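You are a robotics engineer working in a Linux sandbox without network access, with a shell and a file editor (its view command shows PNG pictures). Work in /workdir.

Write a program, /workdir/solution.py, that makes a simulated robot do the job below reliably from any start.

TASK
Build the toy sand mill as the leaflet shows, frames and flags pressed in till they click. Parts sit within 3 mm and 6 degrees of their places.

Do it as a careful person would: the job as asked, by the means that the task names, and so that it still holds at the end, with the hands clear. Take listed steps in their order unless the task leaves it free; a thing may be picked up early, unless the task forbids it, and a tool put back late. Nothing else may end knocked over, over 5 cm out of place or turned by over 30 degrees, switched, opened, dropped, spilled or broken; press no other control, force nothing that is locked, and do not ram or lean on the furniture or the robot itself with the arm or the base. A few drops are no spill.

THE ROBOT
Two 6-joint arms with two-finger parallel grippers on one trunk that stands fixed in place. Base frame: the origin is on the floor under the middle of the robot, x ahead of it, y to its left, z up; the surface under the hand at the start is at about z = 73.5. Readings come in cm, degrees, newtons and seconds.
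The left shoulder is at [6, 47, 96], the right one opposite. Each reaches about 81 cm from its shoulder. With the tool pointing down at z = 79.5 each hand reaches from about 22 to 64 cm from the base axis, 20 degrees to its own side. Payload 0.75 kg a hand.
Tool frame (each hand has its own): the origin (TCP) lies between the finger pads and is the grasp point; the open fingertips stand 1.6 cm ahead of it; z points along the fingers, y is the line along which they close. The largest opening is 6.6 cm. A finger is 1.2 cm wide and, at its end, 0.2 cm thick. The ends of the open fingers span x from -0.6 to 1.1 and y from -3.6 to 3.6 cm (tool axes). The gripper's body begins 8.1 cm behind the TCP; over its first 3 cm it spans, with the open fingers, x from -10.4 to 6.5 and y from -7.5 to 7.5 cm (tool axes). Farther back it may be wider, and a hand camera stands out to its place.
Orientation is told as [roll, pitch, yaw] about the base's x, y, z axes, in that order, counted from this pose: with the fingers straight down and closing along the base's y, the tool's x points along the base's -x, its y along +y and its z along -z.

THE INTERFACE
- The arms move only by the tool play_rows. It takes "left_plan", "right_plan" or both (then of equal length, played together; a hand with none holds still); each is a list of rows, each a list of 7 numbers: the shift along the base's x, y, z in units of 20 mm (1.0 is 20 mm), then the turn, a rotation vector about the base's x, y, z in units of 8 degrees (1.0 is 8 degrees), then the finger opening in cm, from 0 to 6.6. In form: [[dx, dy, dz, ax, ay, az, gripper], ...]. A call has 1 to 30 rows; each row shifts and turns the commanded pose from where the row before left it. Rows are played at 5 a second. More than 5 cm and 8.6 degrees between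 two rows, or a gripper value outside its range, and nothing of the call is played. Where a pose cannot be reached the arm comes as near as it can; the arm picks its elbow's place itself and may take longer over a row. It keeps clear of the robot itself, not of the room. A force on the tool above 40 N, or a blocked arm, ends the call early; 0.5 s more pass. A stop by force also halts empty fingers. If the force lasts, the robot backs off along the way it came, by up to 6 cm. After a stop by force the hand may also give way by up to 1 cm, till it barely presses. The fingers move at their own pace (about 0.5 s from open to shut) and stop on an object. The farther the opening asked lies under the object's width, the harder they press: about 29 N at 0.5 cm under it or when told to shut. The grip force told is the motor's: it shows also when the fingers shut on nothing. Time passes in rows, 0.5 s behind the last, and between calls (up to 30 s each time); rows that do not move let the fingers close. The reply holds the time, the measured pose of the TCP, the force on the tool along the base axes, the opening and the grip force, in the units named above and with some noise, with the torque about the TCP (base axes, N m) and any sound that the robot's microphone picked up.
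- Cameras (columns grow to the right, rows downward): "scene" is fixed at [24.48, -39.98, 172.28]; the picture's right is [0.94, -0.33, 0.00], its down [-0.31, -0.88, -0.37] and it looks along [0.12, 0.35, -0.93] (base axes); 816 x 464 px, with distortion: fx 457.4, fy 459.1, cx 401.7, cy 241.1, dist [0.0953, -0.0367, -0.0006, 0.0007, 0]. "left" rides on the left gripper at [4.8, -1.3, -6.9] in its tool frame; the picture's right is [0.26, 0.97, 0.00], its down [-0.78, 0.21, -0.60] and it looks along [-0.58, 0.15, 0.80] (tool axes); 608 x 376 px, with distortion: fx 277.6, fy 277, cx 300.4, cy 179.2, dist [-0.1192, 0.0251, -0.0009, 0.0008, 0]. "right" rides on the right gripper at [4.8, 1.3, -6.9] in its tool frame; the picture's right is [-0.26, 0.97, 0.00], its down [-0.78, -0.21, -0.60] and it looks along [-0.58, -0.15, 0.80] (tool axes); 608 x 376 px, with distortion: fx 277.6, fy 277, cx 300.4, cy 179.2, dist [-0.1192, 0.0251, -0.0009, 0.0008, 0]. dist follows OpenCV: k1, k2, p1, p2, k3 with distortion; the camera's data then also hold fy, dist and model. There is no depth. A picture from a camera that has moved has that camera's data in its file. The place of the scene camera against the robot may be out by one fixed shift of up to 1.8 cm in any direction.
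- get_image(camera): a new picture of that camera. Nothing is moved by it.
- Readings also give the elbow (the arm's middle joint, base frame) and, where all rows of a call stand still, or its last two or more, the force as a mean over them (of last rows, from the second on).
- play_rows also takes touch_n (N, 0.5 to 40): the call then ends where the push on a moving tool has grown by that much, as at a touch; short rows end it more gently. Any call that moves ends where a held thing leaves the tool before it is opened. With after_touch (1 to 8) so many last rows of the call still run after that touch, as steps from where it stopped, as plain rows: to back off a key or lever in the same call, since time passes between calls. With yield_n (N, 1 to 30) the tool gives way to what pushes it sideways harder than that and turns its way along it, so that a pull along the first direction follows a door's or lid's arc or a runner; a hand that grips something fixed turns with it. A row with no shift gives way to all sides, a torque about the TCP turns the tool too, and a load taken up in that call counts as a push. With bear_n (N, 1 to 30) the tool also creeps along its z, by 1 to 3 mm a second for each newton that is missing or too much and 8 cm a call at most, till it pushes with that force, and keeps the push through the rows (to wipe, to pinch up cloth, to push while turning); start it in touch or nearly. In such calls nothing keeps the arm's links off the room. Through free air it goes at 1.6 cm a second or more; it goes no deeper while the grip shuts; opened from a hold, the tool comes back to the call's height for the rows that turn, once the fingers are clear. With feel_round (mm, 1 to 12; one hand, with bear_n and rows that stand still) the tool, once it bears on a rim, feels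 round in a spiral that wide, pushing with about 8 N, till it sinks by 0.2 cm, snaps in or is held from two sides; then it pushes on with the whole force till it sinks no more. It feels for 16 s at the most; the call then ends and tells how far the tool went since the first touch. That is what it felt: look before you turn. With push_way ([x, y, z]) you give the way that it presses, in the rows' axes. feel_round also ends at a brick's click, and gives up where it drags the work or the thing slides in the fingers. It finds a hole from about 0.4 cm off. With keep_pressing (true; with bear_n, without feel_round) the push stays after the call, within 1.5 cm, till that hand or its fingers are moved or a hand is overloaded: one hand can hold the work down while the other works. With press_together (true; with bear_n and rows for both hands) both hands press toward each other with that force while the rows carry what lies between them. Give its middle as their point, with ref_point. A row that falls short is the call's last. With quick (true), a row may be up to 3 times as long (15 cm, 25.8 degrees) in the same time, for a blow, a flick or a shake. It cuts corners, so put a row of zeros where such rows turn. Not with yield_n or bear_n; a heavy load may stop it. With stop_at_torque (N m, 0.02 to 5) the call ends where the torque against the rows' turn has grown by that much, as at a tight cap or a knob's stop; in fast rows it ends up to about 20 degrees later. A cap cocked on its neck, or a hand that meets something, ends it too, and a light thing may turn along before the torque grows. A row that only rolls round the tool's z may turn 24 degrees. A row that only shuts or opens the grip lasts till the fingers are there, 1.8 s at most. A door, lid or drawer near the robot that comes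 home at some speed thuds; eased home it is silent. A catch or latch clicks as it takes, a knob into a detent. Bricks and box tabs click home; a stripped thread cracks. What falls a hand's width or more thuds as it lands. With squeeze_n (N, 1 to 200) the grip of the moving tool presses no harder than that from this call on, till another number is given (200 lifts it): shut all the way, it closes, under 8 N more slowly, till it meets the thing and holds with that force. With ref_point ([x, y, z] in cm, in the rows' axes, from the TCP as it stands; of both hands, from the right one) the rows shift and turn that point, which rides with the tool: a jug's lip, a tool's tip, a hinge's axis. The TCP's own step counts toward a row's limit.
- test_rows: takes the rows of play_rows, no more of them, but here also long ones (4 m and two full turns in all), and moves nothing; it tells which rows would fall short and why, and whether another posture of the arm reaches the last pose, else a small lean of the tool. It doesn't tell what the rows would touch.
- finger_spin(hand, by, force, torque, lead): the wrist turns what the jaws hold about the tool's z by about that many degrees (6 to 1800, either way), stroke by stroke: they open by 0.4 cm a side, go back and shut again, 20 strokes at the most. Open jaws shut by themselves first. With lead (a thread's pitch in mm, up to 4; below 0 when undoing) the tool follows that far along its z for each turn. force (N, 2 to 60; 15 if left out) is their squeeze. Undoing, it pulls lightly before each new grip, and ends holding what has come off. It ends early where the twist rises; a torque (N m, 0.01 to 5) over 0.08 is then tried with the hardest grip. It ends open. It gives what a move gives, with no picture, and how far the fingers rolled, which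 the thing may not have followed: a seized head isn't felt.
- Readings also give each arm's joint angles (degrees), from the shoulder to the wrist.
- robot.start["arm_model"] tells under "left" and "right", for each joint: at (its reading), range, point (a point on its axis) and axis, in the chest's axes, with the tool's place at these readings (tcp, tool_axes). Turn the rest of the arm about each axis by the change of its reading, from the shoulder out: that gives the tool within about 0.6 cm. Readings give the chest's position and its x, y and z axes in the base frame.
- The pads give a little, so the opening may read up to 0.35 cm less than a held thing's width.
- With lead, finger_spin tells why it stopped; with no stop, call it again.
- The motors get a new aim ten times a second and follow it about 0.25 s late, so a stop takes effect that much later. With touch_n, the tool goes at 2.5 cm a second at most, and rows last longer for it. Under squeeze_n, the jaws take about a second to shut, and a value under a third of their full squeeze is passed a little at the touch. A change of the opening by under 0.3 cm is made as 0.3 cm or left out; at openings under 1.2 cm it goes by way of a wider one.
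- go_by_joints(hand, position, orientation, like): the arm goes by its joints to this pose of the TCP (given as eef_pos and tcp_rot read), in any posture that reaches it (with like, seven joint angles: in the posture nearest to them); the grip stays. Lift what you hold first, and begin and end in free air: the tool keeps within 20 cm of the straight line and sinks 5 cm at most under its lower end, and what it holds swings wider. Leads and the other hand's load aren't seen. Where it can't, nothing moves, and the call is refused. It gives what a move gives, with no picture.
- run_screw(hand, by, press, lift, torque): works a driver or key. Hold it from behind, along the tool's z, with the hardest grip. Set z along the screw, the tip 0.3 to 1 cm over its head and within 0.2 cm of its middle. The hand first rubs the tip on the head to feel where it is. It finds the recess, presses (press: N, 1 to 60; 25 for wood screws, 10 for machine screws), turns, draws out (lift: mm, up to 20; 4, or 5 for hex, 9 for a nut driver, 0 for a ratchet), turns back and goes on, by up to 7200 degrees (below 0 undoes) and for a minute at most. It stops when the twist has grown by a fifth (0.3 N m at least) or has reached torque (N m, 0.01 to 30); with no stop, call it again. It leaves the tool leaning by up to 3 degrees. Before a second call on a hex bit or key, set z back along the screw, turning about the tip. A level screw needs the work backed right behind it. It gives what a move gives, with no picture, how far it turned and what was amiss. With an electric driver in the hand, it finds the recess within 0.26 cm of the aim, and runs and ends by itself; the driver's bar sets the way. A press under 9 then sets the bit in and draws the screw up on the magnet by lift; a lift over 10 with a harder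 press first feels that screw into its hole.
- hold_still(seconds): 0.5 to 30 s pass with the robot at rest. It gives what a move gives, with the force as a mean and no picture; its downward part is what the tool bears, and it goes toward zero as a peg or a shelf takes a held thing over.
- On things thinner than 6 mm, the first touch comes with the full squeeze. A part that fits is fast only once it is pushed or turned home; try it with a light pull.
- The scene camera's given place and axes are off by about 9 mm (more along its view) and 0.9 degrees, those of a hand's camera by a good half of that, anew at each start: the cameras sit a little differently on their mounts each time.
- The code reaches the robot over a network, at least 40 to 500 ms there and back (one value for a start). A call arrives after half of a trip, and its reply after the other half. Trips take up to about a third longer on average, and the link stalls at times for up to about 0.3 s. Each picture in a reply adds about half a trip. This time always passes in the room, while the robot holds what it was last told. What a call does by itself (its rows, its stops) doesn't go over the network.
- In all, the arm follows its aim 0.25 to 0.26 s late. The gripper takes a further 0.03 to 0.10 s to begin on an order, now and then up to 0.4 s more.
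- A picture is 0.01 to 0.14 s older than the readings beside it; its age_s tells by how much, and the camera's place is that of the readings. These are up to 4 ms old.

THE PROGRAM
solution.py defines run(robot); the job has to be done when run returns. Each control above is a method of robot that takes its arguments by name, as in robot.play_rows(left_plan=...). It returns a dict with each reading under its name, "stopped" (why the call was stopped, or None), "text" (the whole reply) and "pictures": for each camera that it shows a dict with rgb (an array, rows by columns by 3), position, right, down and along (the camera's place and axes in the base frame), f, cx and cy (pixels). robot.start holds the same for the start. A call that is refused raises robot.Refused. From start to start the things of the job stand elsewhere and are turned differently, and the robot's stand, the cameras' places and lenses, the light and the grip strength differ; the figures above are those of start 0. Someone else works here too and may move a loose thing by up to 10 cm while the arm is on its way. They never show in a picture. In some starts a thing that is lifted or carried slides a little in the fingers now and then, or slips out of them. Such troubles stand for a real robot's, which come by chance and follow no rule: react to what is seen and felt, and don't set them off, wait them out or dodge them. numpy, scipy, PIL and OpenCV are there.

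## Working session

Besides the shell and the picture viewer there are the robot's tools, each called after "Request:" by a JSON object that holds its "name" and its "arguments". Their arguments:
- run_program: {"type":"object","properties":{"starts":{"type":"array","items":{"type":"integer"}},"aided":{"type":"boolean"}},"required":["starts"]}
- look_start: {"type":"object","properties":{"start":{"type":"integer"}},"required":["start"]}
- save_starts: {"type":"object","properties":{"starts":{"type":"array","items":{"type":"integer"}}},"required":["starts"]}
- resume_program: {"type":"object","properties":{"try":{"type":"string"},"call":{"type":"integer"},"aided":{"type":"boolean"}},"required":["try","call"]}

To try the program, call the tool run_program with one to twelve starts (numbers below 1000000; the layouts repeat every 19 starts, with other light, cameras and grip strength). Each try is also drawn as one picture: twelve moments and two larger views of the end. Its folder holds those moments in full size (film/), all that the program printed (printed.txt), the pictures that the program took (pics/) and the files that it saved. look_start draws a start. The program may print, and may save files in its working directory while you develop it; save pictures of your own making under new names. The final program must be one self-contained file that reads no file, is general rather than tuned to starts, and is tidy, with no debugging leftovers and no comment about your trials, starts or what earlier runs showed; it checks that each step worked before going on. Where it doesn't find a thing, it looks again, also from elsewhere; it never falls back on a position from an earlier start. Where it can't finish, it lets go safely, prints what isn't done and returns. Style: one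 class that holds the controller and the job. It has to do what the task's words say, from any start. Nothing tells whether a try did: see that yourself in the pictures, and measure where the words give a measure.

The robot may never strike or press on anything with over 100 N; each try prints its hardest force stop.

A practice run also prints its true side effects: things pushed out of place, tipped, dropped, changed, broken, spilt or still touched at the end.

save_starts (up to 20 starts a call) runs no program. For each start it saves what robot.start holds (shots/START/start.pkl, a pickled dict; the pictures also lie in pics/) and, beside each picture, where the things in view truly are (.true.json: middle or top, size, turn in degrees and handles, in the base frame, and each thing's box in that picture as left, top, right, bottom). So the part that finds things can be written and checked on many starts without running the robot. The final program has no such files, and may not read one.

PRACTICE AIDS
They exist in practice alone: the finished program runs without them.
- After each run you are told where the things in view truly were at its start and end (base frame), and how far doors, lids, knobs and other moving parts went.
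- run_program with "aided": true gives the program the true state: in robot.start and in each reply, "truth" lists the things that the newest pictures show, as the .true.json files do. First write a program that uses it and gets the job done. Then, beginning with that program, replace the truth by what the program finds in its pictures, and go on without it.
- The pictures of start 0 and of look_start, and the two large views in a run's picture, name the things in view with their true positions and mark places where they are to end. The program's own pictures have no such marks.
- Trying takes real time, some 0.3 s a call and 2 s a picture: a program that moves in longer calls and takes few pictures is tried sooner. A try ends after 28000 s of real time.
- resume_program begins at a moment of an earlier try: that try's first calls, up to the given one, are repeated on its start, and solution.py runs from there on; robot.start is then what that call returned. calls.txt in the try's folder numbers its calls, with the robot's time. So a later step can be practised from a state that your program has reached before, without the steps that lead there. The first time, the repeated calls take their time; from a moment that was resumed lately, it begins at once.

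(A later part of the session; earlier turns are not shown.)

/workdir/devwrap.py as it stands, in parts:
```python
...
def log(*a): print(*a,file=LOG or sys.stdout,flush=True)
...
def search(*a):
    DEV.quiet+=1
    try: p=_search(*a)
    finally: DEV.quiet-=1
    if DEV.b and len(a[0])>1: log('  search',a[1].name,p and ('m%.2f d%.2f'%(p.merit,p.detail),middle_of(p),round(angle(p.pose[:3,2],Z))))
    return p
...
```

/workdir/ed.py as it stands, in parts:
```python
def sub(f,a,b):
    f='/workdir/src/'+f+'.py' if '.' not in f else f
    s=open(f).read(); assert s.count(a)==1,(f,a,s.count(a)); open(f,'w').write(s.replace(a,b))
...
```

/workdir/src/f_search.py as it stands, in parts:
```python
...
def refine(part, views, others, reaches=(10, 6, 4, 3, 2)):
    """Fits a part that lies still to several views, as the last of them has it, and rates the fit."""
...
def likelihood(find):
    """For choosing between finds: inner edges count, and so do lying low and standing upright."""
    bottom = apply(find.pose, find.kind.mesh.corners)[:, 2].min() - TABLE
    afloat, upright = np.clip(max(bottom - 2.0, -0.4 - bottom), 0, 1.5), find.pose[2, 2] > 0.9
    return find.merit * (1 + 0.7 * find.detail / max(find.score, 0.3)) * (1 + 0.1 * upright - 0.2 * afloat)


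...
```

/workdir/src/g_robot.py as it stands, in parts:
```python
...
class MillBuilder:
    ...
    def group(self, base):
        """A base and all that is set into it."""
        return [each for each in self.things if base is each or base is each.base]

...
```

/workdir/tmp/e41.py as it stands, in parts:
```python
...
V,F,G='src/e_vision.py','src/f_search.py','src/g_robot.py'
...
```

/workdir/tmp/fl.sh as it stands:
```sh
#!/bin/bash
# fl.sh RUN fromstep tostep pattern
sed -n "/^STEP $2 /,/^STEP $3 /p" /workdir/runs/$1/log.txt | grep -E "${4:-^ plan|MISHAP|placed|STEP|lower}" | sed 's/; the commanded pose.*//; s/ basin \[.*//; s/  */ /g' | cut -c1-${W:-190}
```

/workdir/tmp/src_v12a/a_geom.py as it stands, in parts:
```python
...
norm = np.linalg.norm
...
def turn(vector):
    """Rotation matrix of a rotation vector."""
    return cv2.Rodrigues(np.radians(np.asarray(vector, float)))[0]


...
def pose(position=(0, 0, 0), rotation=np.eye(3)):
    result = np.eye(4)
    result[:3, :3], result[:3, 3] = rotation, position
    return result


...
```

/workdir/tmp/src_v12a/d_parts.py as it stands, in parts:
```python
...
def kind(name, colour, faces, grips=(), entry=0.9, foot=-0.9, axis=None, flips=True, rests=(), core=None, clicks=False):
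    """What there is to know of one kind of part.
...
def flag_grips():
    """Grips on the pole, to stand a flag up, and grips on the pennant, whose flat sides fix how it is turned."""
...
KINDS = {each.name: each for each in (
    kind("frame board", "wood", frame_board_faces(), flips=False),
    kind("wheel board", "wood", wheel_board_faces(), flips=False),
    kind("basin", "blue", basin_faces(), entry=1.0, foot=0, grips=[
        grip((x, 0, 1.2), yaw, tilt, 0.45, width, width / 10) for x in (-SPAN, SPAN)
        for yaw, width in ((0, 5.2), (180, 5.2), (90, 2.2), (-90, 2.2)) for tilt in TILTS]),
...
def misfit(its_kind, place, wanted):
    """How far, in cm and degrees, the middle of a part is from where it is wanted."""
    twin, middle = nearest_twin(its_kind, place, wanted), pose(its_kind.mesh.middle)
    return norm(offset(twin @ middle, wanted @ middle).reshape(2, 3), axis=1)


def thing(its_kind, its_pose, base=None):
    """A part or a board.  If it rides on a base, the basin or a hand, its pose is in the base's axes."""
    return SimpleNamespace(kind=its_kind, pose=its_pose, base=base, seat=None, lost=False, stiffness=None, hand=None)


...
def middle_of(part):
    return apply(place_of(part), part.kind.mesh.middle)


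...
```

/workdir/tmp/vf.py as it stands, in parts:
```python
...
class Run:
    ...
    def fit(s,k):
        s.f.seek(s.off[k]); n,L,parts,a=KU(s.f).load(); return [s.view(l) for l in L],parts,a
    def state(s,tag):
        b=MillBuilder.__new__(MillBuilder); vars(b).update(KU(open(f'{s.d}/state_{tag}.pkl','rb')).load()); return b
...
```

View /workdir/tmp/m.png

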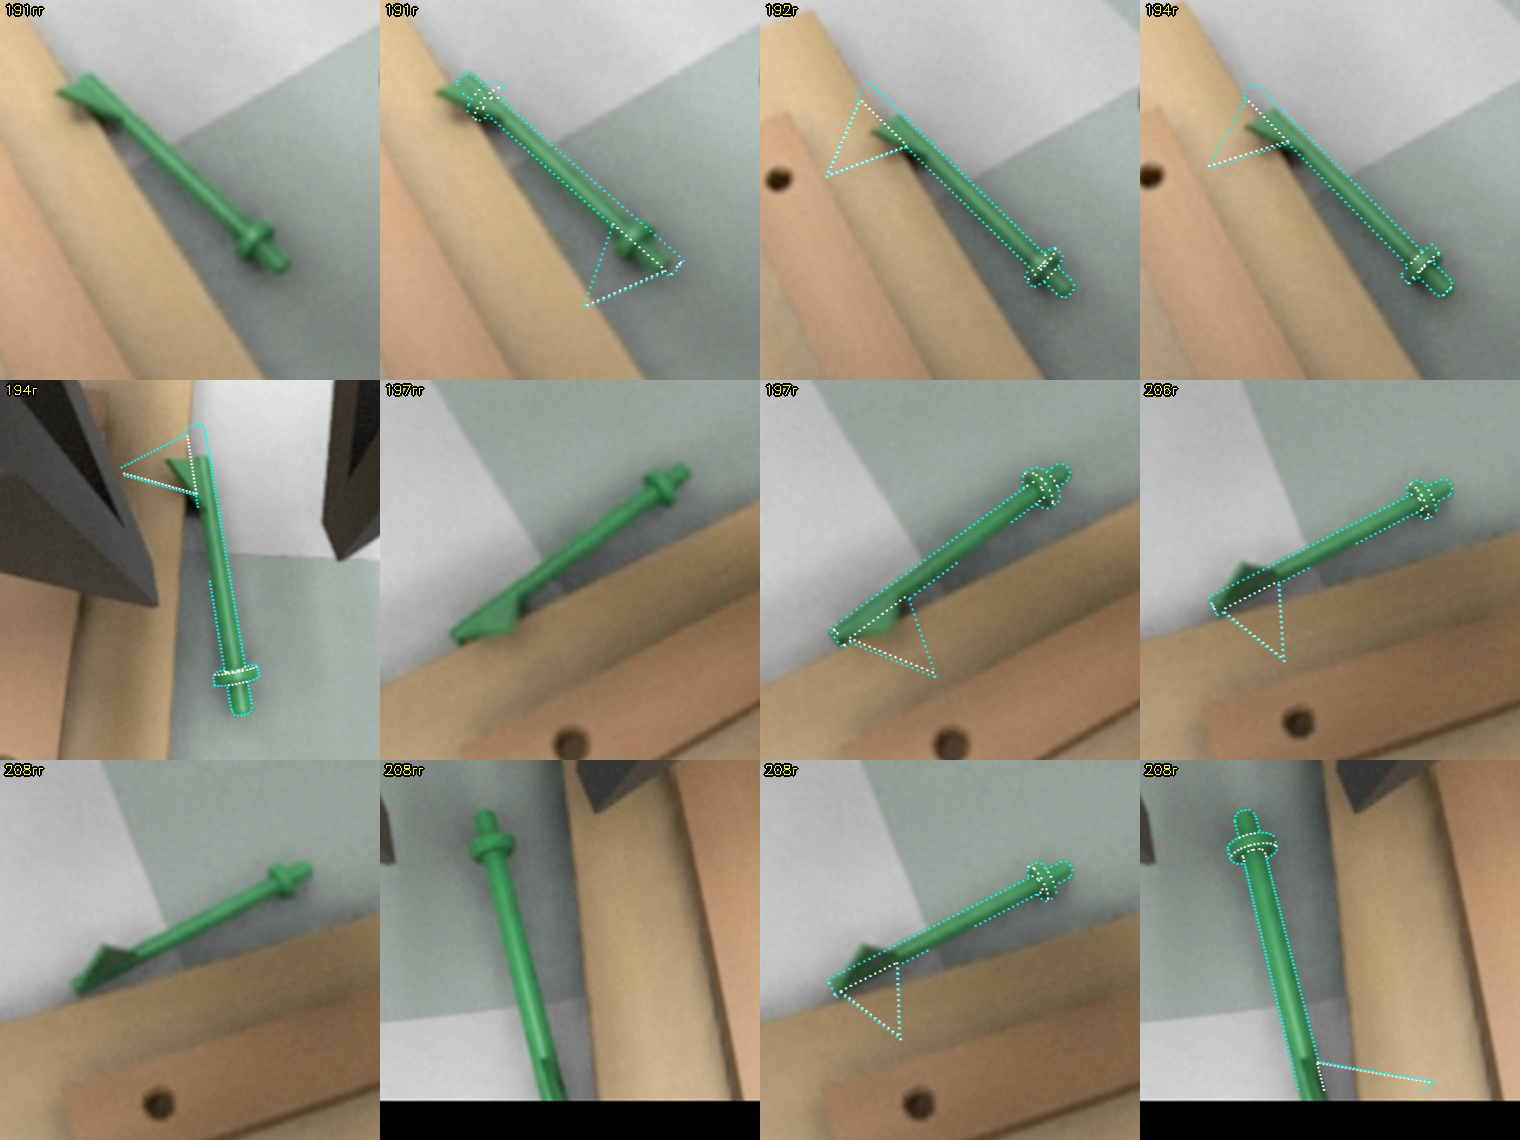

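```bash
cd /workdir && sed -n '/^def squared/,/^def [a-r]/p' src/d_parts.py | head -30; sed -n '/^def levelled/,/^def /p' src/d_parts.py | head -24; sed -n '/kind("flag"/,+2p' src/d_parts.py; sed -n '/^def resting_poses/,/^def has_hole/p' src/f_search.py; sed -n '/^def guesses/,/^def refine/p' src/f_search.py; cat > tmp/t42.py <<'E'
exec(open('tmp/vf.py').read().split("if __name__")[0])
r=Run('031_start210'); b=r.state('plan617'); others=[t for t in b.things if not(t.kind.name=='flag' and t.seat is None)]
for k in (192,197):
    V,P,A=r.fit(k); fit(V,P,*A)
    for by in range(0,360,30):
        f=thing(P[0].kind,P[0].pose@pose(rotation=turn(by*Z))); x0=f.pose[2,0]; refine(f,V,others)
        print(k,by,'%.2f -> %.2f'%(x0,f.pose[2,0]),'m%.2f s%.2f d%.2f l%.2f'%(f.merit,f.score,f.detail,likelihood(f)),f.pose[:3,3].round(2),f.pose[2,2].round(2))
E
python tmp/t42.py
```

```text
def squared(place, normal):
    """A flag's pose, spun so that its pennant lies flat on a surface.  If it stands on edge, always to one side."""
    pole = place[:3, 2]
    pennant = unit(np.cross(normal, pole))
    pennant *= np.copysign(1, pennant @ place[:3, 0] + 0.5)
    return pose(place[:3, 3], np.array([pennant, np.cross(pole, pennant), pole]).T)


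def nearest_twin(its_kind, place, wanted):
def levelled(its_kind, place):
    """The pose of a round part, spun so that one of its cross axes is level."""
    if its_kind.axis is None:
        return place
    axis = place[:3, :3] @ its_kind.axis
    level = unit(np.cross(Z, axis) if abs(axis[2]) < 0.99 else np.cross(axis, X))
    columns = (np.cross(level, axis), level, axis) if its_kind.axis is Z else (axis, level, np.cross(axis, level))
    return pose(place[:3, 3], np.array(columns).T)


def squared(place, normal):
    kind("flag", "green", flag_faces(), flag_grips(), flips=False, rests=[92 * X, -92 * X, 75 * Y], clicks=True),
)}

def resting_poses(its_kind, step):
    """Ways in which a part may lie on the table at x = y = 0, each with the number of its rest."""
    for number, rest in enumerate(its_kind.rests):
        level = norm(rest) % 180 == 0
        yaws = range(0, 180 if level and its_kind.flips else 360, 360 if level and its_kind.axis is Z else step)
        for yaw in range(-24, 25, 6) if its_kind.colour == "wood" else yaws:
            rotation = turn(yaw * Z) @ turn(rest)
            yield number, pose((TABLE - (its_kind.mesh.corners @ rotation[2]).min()) * Z, rotation)


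def has_hole(patch):
def guesses(view, its_kind, others, region):
    """Poses at which a part of this kind would explain a patch of its colour."""
    shape, half = its_kind.mesh, 22
    cells = max(0.68 * norm(shape.high - shape.low) / CELL / half, 1)     # Of the plan, to one of the template.
    for mask, free, cell in patches(view, its_kind, others, region):
        spot = np.r_[cell * CELL + PLAN_CORNER, PLAN_LEVEL]
        window, flags = np.c_[cells * np.eye(2), cell - 1.5 * half * cells], cv2.WARP_INVERSE_MAP | cv2.INTER_LINEAR
        colour, sight = (cv2.warpAffine(image, window, (3 * half + 1,) * 2, flags=flags) for image in (mask, free))

        def flatten(points, middle=cell):
            return 3 * ((cells_of(view, points) - middle) / cells + half) + 1

        for rest, place in resting_poses(its_kind, 12):
            centre, ray = apply(place, shape.middle), view.pose[:3, 3] - spot
            place = moved(place, spot + ray * (centre[2] + 0.7 - spot[2]) / ray[2] - centre)
            form = silhouette(view, shape, place, flatten, np.zeros((6 * half + 3,) * 2, np.float32))
            form = cv2.resize(form, (2 * half + 1,) * 2, interpolation=cv2.INTER_AREA)
            both, seen, around = (cv2.matchTemplate(image, template, cv2.TM_CCORR) for image, template in (
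                (colour, form), (sight, form), (colour, cv2.dilate(form, np.ones((7, 7))))))
            _, merit, _, where = cv2.minMaxLoc(both / (0.8 * seen + 0.2 * form.sum() + around - both))
            place = moved(place, np.r_[(np.array(where) - half / 2) * cells * CELL, 0])
            yield SimpleNamespace(merit=merit, pose=place, rest=rest, view=view)


def refine(part, views, others, reaches=(10, 6, 4, 3, 2)):
192 0 -0.09 -> 0.00 m0.25 s0.44 d-0.03 l0.23 [ 65.45 -35.15  74.76] 0.4
192 30 0.37 -> 0.00 m0.31 s0.51 d-0.01 l0.31 [ 65.49 -35.11  74.6 ] 0.39
192 60 0.74 -> 0.00 m0.42 s0.55 d0.02 l0.43 [ 65.74 -34.96  73.9 ] 0.34
192 90 0.91 -> 0.00 m0.35 s0.49 d0.03 l0.36 [ 65.64 -35.02  74.21] 0.37
192 120 0.84 -> -0.00 m0.19 s0.37 d-0.01 l0.19 [ 65.68 -35.04  74.36] 0.37
192 150 0.54 -> -0.00 m0.22 s0.42 d-0.00 l0.22 [ 65.55 -35.08  74.46] 0.38
192 180 0.09 -> -0.00 m0.25 s0.46 d0.10 l0.28 [ 65.62 -35.03  74.3 ] 0.39
192 210 -0.37 -> -0.00 m0.24 s0.40 d0.08 l0.28 [ 65.75 -34.97  73.94] 0.32
192 240 -0.74 -> -0.00 m0.37 s0.54 d0.04 l0.39 [ 65.62 -35.02  74.28] 0.39
192 270 -0.91 -> 0.00 m0.44 s0.60 d0.01 l0.44 [ 65.47 -35.12  74.65] 0.41
192 300 -0.84 -> 0.00 m0.29 s0.46 d0.03 l0.30 [ 65.59 -35.06  74.45] 0.4
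192 330 -0.54 -> 0.00 m0.26 s0.46 d0.03 l0.27 [ 65.63 -35.02  74.26] 0.39
197 0 0.14 -> 0.00 m0.50 s0.71 d0.01 l0.51 [ 65.64 -35.06  74.14] -0.01
197 30 0.61 -> 0.00 m0.76 s0.89 d0.15 l0.85 [ 65.62 -35.05  74.17] -0.04
197 60 0.92 -> 0.00 m0.74 s0.89 d0.08 l0.79 [ 65.61 -35.04  74.19] 0.02
197 90 0.98 -> 0.00 m0.53 s0.75 d-0.00 l0.53 [ 65.58 -35.02  74.26] 0.04
197 120 0.78 -> -0.00 m0.39 s0.64 d-0.02 l0.38 [ 65.62 -35.05  74.17] -0.01
197 150 0.37 -> -0.00 m0.41 s0.67 d0.13 l0.46 [ 65.62 -35.05  74.17] -0.01
197 180 -0.14 -> -0.00 m0.43 s0.67 d0.17 l0.51 [ 65.63 -35.05  74.17] -0.03
197 210 -0.61 -> 0.00 m0.15 s0.35 d0.04 l0.16 [ 65.74 -35.13  73.91] 0.27
197 240 -0.92 -> 0.00 m0.72 s0.87 d-0.02 l0.71 [ 65.42 -34.94  74.57] 0.2
197 270 -0.98 -> 0.00 m0.56 s0.75 d0.04 l0.58 [ 65.3  -34.82  74.68] 0.15
197 300 -0.78 -> 0.00 m0.15 s0.35 d-0.07 l0.13 [ 65.77 -35.13  73.93] 0.36
197 330 -0.37 -> 0.00 m0.09 s0.30 d-0.07 l0.07 [ 65.79 -35.27  73.8 ] 0.16
```

```bash
cd /workdir && cat > tmp/e44.py <<'E'
from ed import *
sub('src/d_parts.py','''flag_grips(), flips=False, rests=[92 * X, -92 * X, 75 * Y], clicks=True),''','''flag_grips(), flips=False, clicks=True,
         rests=[92 * X, -92 * X, 75 * Y, -92 * Y]),''')
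E
PYTHONPATH=. python tmp/e44.py; cat > tmp/t42.py <<'E'
exec(open('tmp/vf.py').read().split("if __name__")[0])
import re
R0=list(KINDS['flag'].rests)
for run in sys.argv[1:]:
    r=Run(run); L=open(r.d+'/log.txt').read().split('\n')
    for i,l in enumerate(L):
        m=re.match(r' plan \[(\d+)',l)
        if not(m and ' flag ' in l): continue
        b=r.state('plan'+m.group(1))
        k=next(int(re.match(r'  fit#(\d+)',x).group(1)) for x in L[i:] if x.startswith('  fit#'))
        V,P,A=r.fit(k)
        if P[0].kind.name!='flag': continue
        mid=middle_of(P[0]); others=[t for t in b.things if not(t.kind.name=='flag' and norm(middle_of(t)-mid)<2.5)]
        T=min((t for t in r.G[V[0].pic][2]['truth'] if 'flag' in t['name']),key=lambda t:norm(t['centre']-mid),default=None); res=[]
        for rests in (R0[:-1],R0):
            KINDS['flag'].rests=rests; res.append(search(V,KINDS['flag'],others,mid[:2]+[[-12],[12]]))
        if res[0] and res[1] and (misfit(KINDS['flag'],res[0].pose,res[1].pose)>(0.15,5)).any():
            print(run,k,*['m%.2f %s %.2f |'%(f.merit,middle_of(f),f.pose[2,2]) for f in res],T and (T['centre'],T['tilt']))
E
(OMP_NUM_THREADS=1 timeout 500 python tmp/t42.py 031_start210 031_start199 031_start202 $(ls -d runs/025*/fits.pkl | cut -d/ -f2) > tmp/o0.txt & OMP_NUM_THREADS=1 timeout 500 python tmp/t42.py $(ls -d runs/028*/fits.pkl | cut -d/ -f2) > tmp/o1.txt; wait); cat tmp/o0.txt tmp/o1.txt | sed 's/  */ /g'
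```

```text
031_start210 190 m0.52 [ 63.6 -32.6 76.07] 0.40 | m0.53 [ 64.38 -31.8 73.85] -0.05 | ([64.2, -31.4, 74.8], 93)
031_start210 197 m0.83 [ 64.14 -31.88 74.27] 0.00 | m0.81 [ 64.26 -31.89 74.03] -0.04 | ([64.2, -31.4, 74.8], 93)
031_start210 201 m0.57 [ 64.07 -32.16 74.78] 0.25 | m0.66 [ 64.39 -31.8 73.88] -0.06 | ([64.2, -31.4, 74.8], 93)
031_start210 206 m0.75 [ 64.17 -31.89 74.7 ] 0.09 | m0.78 [ 64.47 -31.85 74.08] -0.03 | ([64.9, -31.3, 74.9], 93)
031_start199 132 m0.45 [ 38.93 -44. 77.58] 1.00 | m0.68 [ 38.42 -48.23 75.27] 0.26 | ([37.6, -48.4, 74.2], 73)
031_start199 139 m0.42 [ 39.02 -43.74 77.71] 1.00 | m0.67 [ 38.51 -48.14 75.37] 0.24 | ([37.6, -48.4, 74.2], 73)
031_start199 147 m0.63 [ 38.49 -48.21 75.13] 0.30 | m0.79 [ 38.52 -48.11 75.4 ] 0.24 | ([37.6, -48.4, 74.2], 73)
025_start60 126 m0.52 [ 39.88 -44.95 73.89] -0.03 | m0.50 [ 39.85 -45.12 74.29] -0.11 | ([39.5, -44.8, 73.9], 93)
028_start112 118 m0.60 [ 55.32 -35.5 74.42] 0.14 | m0.59 [ 55.26 -35.55 74.62] -0.21 | ([55.2, -35.2, 74.3], 82)
028_start115 110 m0.74 [ 63.74 -31.65 75.4 ] 0.13 | m0.92 [ 64.14 -31.84 74.29] -0.02 | ([64.2, -31.4, 74.8], 93)
028_start115 112 m0.60 [ 63.55 -32.75 76.09] 0.38 | m0.78 [ 64.39 -31.99 73.85] -0.04 | ([64.2, -31.4, 74.8], 93)
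028_start115 114 m0.66 [ 65.82 -32.21 75.15] 0.16 | m0.79 [ 64.34 -32.04 74.06] -0.06 | ([64.2, -31.4, 74.8], 93)
028_start115 119 m0.87 [ 67.53 -31.44 74.13] -0.12 | m0.88 [ 65.56 -32.06 74.52] 0.08 | ([67.3, -30.9, 73.9], 93)
028_start123 136 m0.79 [ 38.6 -48.25 75.45] 0.25 | m0.83 [ 38.6 -48.19 75.59] 0.23 | ([37.6, -48.4, 74.2], 73)
028_start123 140 m0.92 [ 38.58 -48.31 75.36] 0.27 | m0.90 [ 38.57 -48.2 75.57] 0.24 | ([37.6, -48.4, 74.2], 73)
028_start123 144 m0.91 [ 38.61 -48.37 75.26] 0.28 | m0.88 [ 38.61 -48.25 75.49] 0.24 | ([37.6, -48.4, 74.2], 73)
028_start123 160 m0.72 [ 38.55 -48.44 75.06] 0.32 | m0.88 [ 38.59 -48.27 75.5 ] 0.23 | ([37.6, -48.4, 74.2], 73)
028_start123 164 m0.92 [ 38.6 -48.28 75.43] 0.25 | m0.89 [ 38.59 -48.21 75.57] 0.22 | ([37.6, -48.4, 74.2], 73)
028_start123 168 m0.91 [ 38.59 -48.28 75.38] 0.28 | m0.91 [ 38.58 -48.21 75.54] 0.24 | ([37.6, -48.4, 74.2], 73)
```

```bash
cd /workdir && W=165 tmp/fl.sh 031_start199 10 11 'plan|MISHAP|fit|picked|search' | awk '/picked/{print; exit} {print}' | head -40; echo; W=185 tmp/fl.sh 031_start202 9 10 'plan|MISHAP|picked|placed|search' | head -20
```

```text
 plan [480 t618 cpu79] flag [ 38.49 -48.33 75.03] right [ 37.9 -47.2 75.6] yaw-112 tilt-25 roll-0 w 0.6 via [10. 4.2 2.1] [ 0. 0. 180.]
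 fit#132 flag s0.60 n70 [-0.02 -0.06 -0.18 -3.79 0.77 0.72] | views [0.6]
 fit#133 flag s0.50 n57 [-0.08 -0.03 -0.18 -2.47 1.43 1.23] | views [0.5]
 plan [482 t629 cpu80] flag [ 38.93 -44. 77.58] right [ 38.9 -43.5 81.9] yaw-113 tilt19 roll3 w 0.2 direct
 fit#134 flag s0.57 n27 [ 0.08 0.29 0.16 2.13 -0.48 1.12] | views [0.57]
 fit#135 flag s0.85 n34 [ 0.15 0.09 0.29 -0.8 -0.91 0.83] | views [0.85]
 fit#136 flag s0.36 n53 [ 0.18 -0.08 -0.14 3.03 -0.36 0.99] | views [0.62 0.25]
MISHAP [486 t633 cpu81] the flag is no longer where it was
 search flag ('m0.75 d0.13', array([ 38.55, -48.28, 75. ]), 72)
 fit#137 flag s0.52 n61 [-0.01 0.09 0.01 0.77 3.07 -0.48] | views [0.52]
 fit#138 flag s0.51 n60 [-0.06 0.12 0.03 -0.18 0.16 1.08] | views [0.51]
 plan [492 t646 cpu87] flag [ 38.44 -48.15 75.27] right [ 37.9 -47.1 75.6] yaw-112 tilt-26 roll-0 w 0.6 via [10. 4.2 2.1] [ 0. 0. 180.]
 fit#139 flag s0.69 n80 [-0.22 -0.12 -0.45 -6.5 -5.69 3.17] | views [0.69]
 fit#140 flag s0.68 n78 [-0.23 -0.11 -0.44 -6.6 -6.27 3.44] | views [0.68]
 plan [494 t651 cpu88] flag [ 39.02 -43.74 77.71] right [ 39. -43.1 82. ] yaw67 tilt2 roll-4 w 0.2 direct
 fit#141 flag s0.19 n14 [-0.07 -0.23 0.03 0.68 2.83 1.78] | views [0.19]
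 fit#142 flag s0.22 n17 [-0.09 -0.21 0.13 2.62 0.08 2.22] | views [0.22]
 plan [496 t656 cpu93] flag [ 38.54 -48.22 75.02] right [ 37.9 -47.1 75.6] yaw-111 tilt-26 roll-0 w 0.6 via [10. 4.2 2.1] [ 0. 0. 180.]
 fit#143 flag s0.58 n62 [-0.11 -0.07 -0.16 0.09 9.49 -2.59] | views [0.58]
 fit#144 flag s0.66 n71 [-0.15 -0.02 -0.1 -5.9 -5.75 2.73] | views [0.66]
MISHAP [498 t665 cpu94] the flag looks different each time
 search flag ('m0.73 d0.10', array([ 38.57, -48.19, 74.98]), 73)
 fit#145 flag s0.67 n68 [ 0.1 -0.09 -0.06 -0.01 -0.36 0.02] | views [0.67]
 fit#146 flag s0.62 n60 [ 0.09 -0.14 -0.05 -1.04 -1.91 0.53] | views [0.62]
 plan [504 t676 cpu102] flag [ 38.55 -48.18 74.96] right [ 38. -47.1 75.7] yaw-112 tilt-24 roll-0 w 0.6 via [10. 4.2 2.1] [ 0. 0. 180.]
 fit#147 flag s0.52 n60 [-0.12 0.03 -0.12 -0.35 3.83 -0.39] | views [0.52]
 fit#148 flag s0.53 n61 [-0.11 0.01 -0.15 -0.99 1.78 0.15] | views [0.53]
 fit#149 flag s0.77 n221 [ 0.09 -0.03 0.08 -0.74 -3.64 0.4 ] | views [0.74 0.79]
 fit#150 flag held s0.96 n47 [ 0.16 -0.03 -0.17 0.9 -0.56 -0.1 ] | views [0.96]
 picked [518 t699 cpu103] w 0.49 m1.25 [ 0.26 0.01 -0.11 0.18 0.36 -0.3 ]

 plan [388 t525 cpu71] flag [ 44.17 -38.15 74.6 ] right [ 43. -39. 76.] yaw-102 tilt42 roll0 w 0.6 via [10. -4.2 2.1] [ 0. 0. 180.]
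 picked [401 t546 cpu72] w 0.47 m1.43 [ -0.12 -0.04 0.07 -21.46 1.85 19.73]
 placed [401 t546 cpu72] flag [ 7.7 150.6] [-1.03 -0.04 2.47] [ 69. 117.8 30.4] TRUE [39.74 -7.78 0.4 ] y-136 t93 [ 31.64 -15.58 4.3 ] y37 t90
MISHAP [401 t546 cpu72] the flag sits in the fingers so that it cannot be put in
 placed [401 t546 cpu72] flag [ 2.93 29.05] [-1.03 -0.04 2.47] [ 69. 117.8 30.4] TRUE [39.74 -7.78 0.4 ] y-136 t93 [ 31.64 -15.58 4.3 ] y37 t90
 search flag ('m0.75 d0.13', array([ 44.79, -37.91, 74.68]), 92)
 plan [411 t567 cpu77] flag [ 44.71 -37.76 74.6 ] right [ 43.6 -38.3 75.8] yaw79 tilt-31 roll-0 w 0.6 via [10. -4.2 2.1] [ -0. -0. -135.]
 picked [424 t586 cpu78] w 0.47 m1.11 [-0.03 -0.01 -0.15 4.84 -0.38 2.39]
 placed [440 t607 cpu79] flag [0.16 1.76] [10.01 -4.14 2.2 ] [ 1.1 -1.6 -135.9] TRUE [39.74 -7.78 0.4 ] y-136 t93 [30.08 -8.53 5.4 ] y-84 t0
 plan [440 t607 cpu79] flag [ 48.79 -32.1 79.03] right [ 48.3 -32.4 83.3] yaw44 tilt21 roll-2 w 0.2 direct
 picked [454 t625 cpu80] w 0.08 m1.08 [-0.18 -0.06 -0.12 0.6 -1.53 0.56]
 placed [481 t661 cpu82] flag [0.04 0.95] [ 4.23 0.05 17.86] [ 0.3 0.2 -0.7] TRUE [39.74 -7.78 0.4 ] y-136 t93 [ 5.32 0.02 21.2 ] y-1 t0
```

```bash
cd /workdir && ls src tmp | head -80 && cat build.sh && diff -r tmp/src_v11 src
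```

```text
src:
a_geom.py
b_kin.py
c_mesh.py
cc_hand.py
d_parts.py
e_vision.py
f_search.py
g_robot.py

tmp:
P.pkl
a.py
b1.py
b2.py
cal.py
close.pkl
col.py
cr2.py
crop.py
d1.py
d2.py
dim.py
dry.txt
e1.py
e10.py
e2.py
e20.py
e21.py
e22.py
e3.py
e4.py
e40.py
e41.py
e42.py
e43.py
e44.py
e45.py
e5.py
e6.py
e7.py
e8.py
e9.py
edge.py
f.py
f15.py
fh.py
final_v11.py
final_v9.py
fing.pkl
fl.sh
fr.py
gd.py
gd1.pkl
gd2.pkl
gd3.py
gp.py
h0.pkl
h1.pkl
id.py
id2.py
id3.py
init.pkl
init.py
ins.py
j1.py
j2.py
j3.py
j4.py
j5.py
j6.py
jd.pkl
jd.py
jl.py
jq.py
jt.py
jt2.py
jv.py
lag.pkl
lag2.py
#!/bin/bash
# build.sh [tail]: concatenates the sources; with a tail, a development version
cd /workdir; cat $(ls src/*.py | LC_ALL=C sort) > solution.py
if [ -n "$1" ]; then cat devtools.py devwrap.py $1 >> solution.py; fi
python -c "import ast;ast.parse(open('solution.py').read())" && wc -l solution.py
diff -r tmp/src_v11/d_parts.py src/d_parts.py
168c168,169
<     kind("flag", "green", flag_faces(), flag_grips(), flips=False, rests=[92 * X, -92 * X, 75 * Y], clicks=True),
---
>     kind("flag", "green", flag_faces(), flag_grips(), flips=False, clicks=True,
>          rests=[92 * X, -92 * X, 75 * Y, -92 * Y]),
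222a224,228
> 
> 
> def fingers_at(tool, width, length):
>     """The ends of a hand's fingers, as a thing to be fitted."""
>     return thing(SimpleNamespace(name="fingers", mesh=finger_mesh(width, (length, 0)), colour="black", core=None), tool)
diff -r tmp/src_v11/e_vision.py src/e_vision.py
57c57
<     view.tools = tools
---
>     view.tools, view.widths = tools, widths
292,293c292,293
<     Leaves in each view and part `support`, the count of its outline points that were found, `score`,
<     their share, and `detail`, a like measure for the inner edges.  The loosened ones also get
---
>     Leaves in each view and part `extent`, the count of its outline points, `support`, that of those found,
>     `score`, their share, and `detail`, a like measure for the inner edges.  The loosened ones also get
309,310c309,310
<         each.support = found @ outline
<         each.score, each.detail = np.array([each.support, (found - 0.3) @ (1 - outline)]) / max(outline.sum(), 8)
---
>         each.extent, each.support = outline.sum(), found @ outline
>         each.score, each.detail = np.array([each.support, (found - 0.3) @ (1 - outline)]) / max(each.extent, 8)
diff -r tmp/src_v11/f_search.py src/f_search.py
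134c134,137
<     """Finds how a part sits in the fingers.  It can slide, roll, and swing about the line along which they close."""
---
>     """The pose of a part in the fingers.  It can slide, roll, and swing about the line along which they close.
> 
>     White tells nothing in the hand's shadow, so a white part is rated by its edges alone.
>     """
140c143,144
<         find.merit = (0.3 + find.score) * overlap(view, find, [])[0] - abs(by) / 500
---
>         agreement = 0.7 if part.kind.colour == "white" else overlap(view, find, [])[0]
>         find.merit = (0.3 + find.score + 0.7 * find.detail) * agreement - abs(by) / 500
144,145c148
<     best = max(finds, key=lambda each: each.merit)
<     part.pose, part.merit = best.pose, best.merit
---
>     return max(finds, key=lambda each: each.merit).pose
153a157,169
> def line_up(view, hand):
>     """Corrects the place of a view by where it shows the other hand's fingers."""
>     trial, own = copy(view), OTHER[hand]
>     trial.unsure = cv2.dilate(finger_pixels(view, view.tools[own], view.widths[own]), np.ones((5, 5)))
>     trial.screens, fingers = [], fingers_at(view.tools[hand], view.widths[hand], 5.5)
>     trial.pose = moved(view.pose, -shift_to_fit(trial, [fingers], middle_of(fingers), 1.2))
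>     loosen(trial, 0.25, 0.1)
>     fit([trial], [fingers], (6, 4, 3, 2), 3.0)
>     if fingers.score > 0.35:
>         shift, ray = (trial.pose - view.pose)[:3, 3], unit(middle_of(fingers) - view.pose[:3, 3])
>         view.pose = moved(view.pose, shift - (shift @ ray) * ray)
> 
> 
156a173
>     The base may have been pushed, and a held part may have slid, so the fit is begun in several ways.
157a175
>     Returns the share of the group's outline that was found.
159c177,178
<     point, free, finds = middle_of(part), (*views, *group, part), []
---
>     point, free = np.mean([middle_of(each) for each in (*group, part)], 0), (*views, *group, part)
>     shifts, finds = [], []
161,165c180,191
<         view.pose = moved(view.pose, -shift_to_fit(view, group, point, 2.2))
<     starts, shift = [each.pose for each in free], shift_to_fit(views[-1], group, point, 1.4)
<     for by in (0 * Z, shift) if norm(shift) > 0.25 else (0 * Z,):
<         for each, start in zip(free, starts):
<             each.pose = moved(start, by * any(each is other for other in (*views[:-1], base)))
---
>         line_up(view, views[-1].arm.hand)
>         shift, ray = shift_to_fit(view, group, point, 3.0), point - view.pose[:3, 3]
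>         base.pose = moved(base.pose, shift)
>         shifts.append(-ray * shift[2] / ray[2])
>     shifts.append(shift_to_fit(views[-1], group, middle_of(part), 1.4))
>     starts = [[each.pose for each in free]]
>     in_hand = fit_held(part, views[-1]) if part.base is views[-1].arm else part.pose
>     if (misfit(part.kind, in_hand, part.pose) > (0.1, 2.5)).any():
>         starts.append(starts[0][:-1] + [in_hand])
>     for by, poses in product([0 * Z] + [shift for shift in shifts if norm(shift) > 0.35], starts):
>         for each, start in zip(free, poses):
>             each.pose = moved(start, by * (each is base))
177,179c203,208
<         finds.append((merit, [(each.pose, each.score) for each in free]))
<     for each, result in zip(free, max(finds, key=lambda find: find[0])[1]):
<         each.pose, each.score = result
---
>         share = sum(each.support for each in group) / (sum(each.extent for each in group) + 1)
>         finds.append((merit, share, [each.pose for each in free]))
>     _, share, results = max(finds, key=lambda find: find[0])
>     for each, result in zip(free, results):
>         each.pose = result
>     return share
diff -r tmp/src_v11/g_robot.py src/g_robot.py
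120d119
<         fingers = SimpleNamespace(mesh=finger_mesh(arm.width, (3.4, 0)), colour="black", core=None)
122c121
<         fit([view], [thing(fingers, pose())], (30, 20, 12, 7, 5, 3, 2, 2))
---
>         fit([view], [fingers_at(pose(), arm.width, 3.4)], (30, 20, 12, 7, 5, 3, 2, 2))
350c349,352
<         """Steps till the point is within the tolerance and the hand is straight.  If joints stick, aims beyond."""
---
>         """Steps till the point is within the tolerance and the hand is straight.  If joints stick, aims beyond.
> 
>         Returns by how many degrees the hand is still off.
>         """
358a361
>         return norm(error[3:])
522c525
<         if best.merit < 0.28:
---
>         if max(best.merit, likelihood(best)) < 0.28:
602c605
<         fit_held(part, self.look(arm))
---
>         part.pose = fit_held(part, self.look(arm))
641,643c644
<         fit_site(views, base, [each for each in self.group(base) if each is not part], part)
<         if part.base is arm and part.score < 0.45:
<             fit_held(part, views[-1])
---
>         share = fit_site(views, base, [each for each in self.group(base) if each is not part], part)
645c646
<         if base is self.basin and max(base.score, views[-1].score) < 0.3:
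---
>         if base is self.basin and share < 0.35:
670c671,672
<                 self.settle(arm, tool_at(shift + aside), foot_of(part), 0.3, 3 if norm(shift[:2]) > 1 else 1)
---
>                 if self.settle(arm, tool_at(shift + aside), foot_of(part), 0.3, 3 if norm(shift[:2]) > 1 else 1) > 10:
>                     raise RuntimeError(f"the {its_kind.name} cannot be held straight")
```

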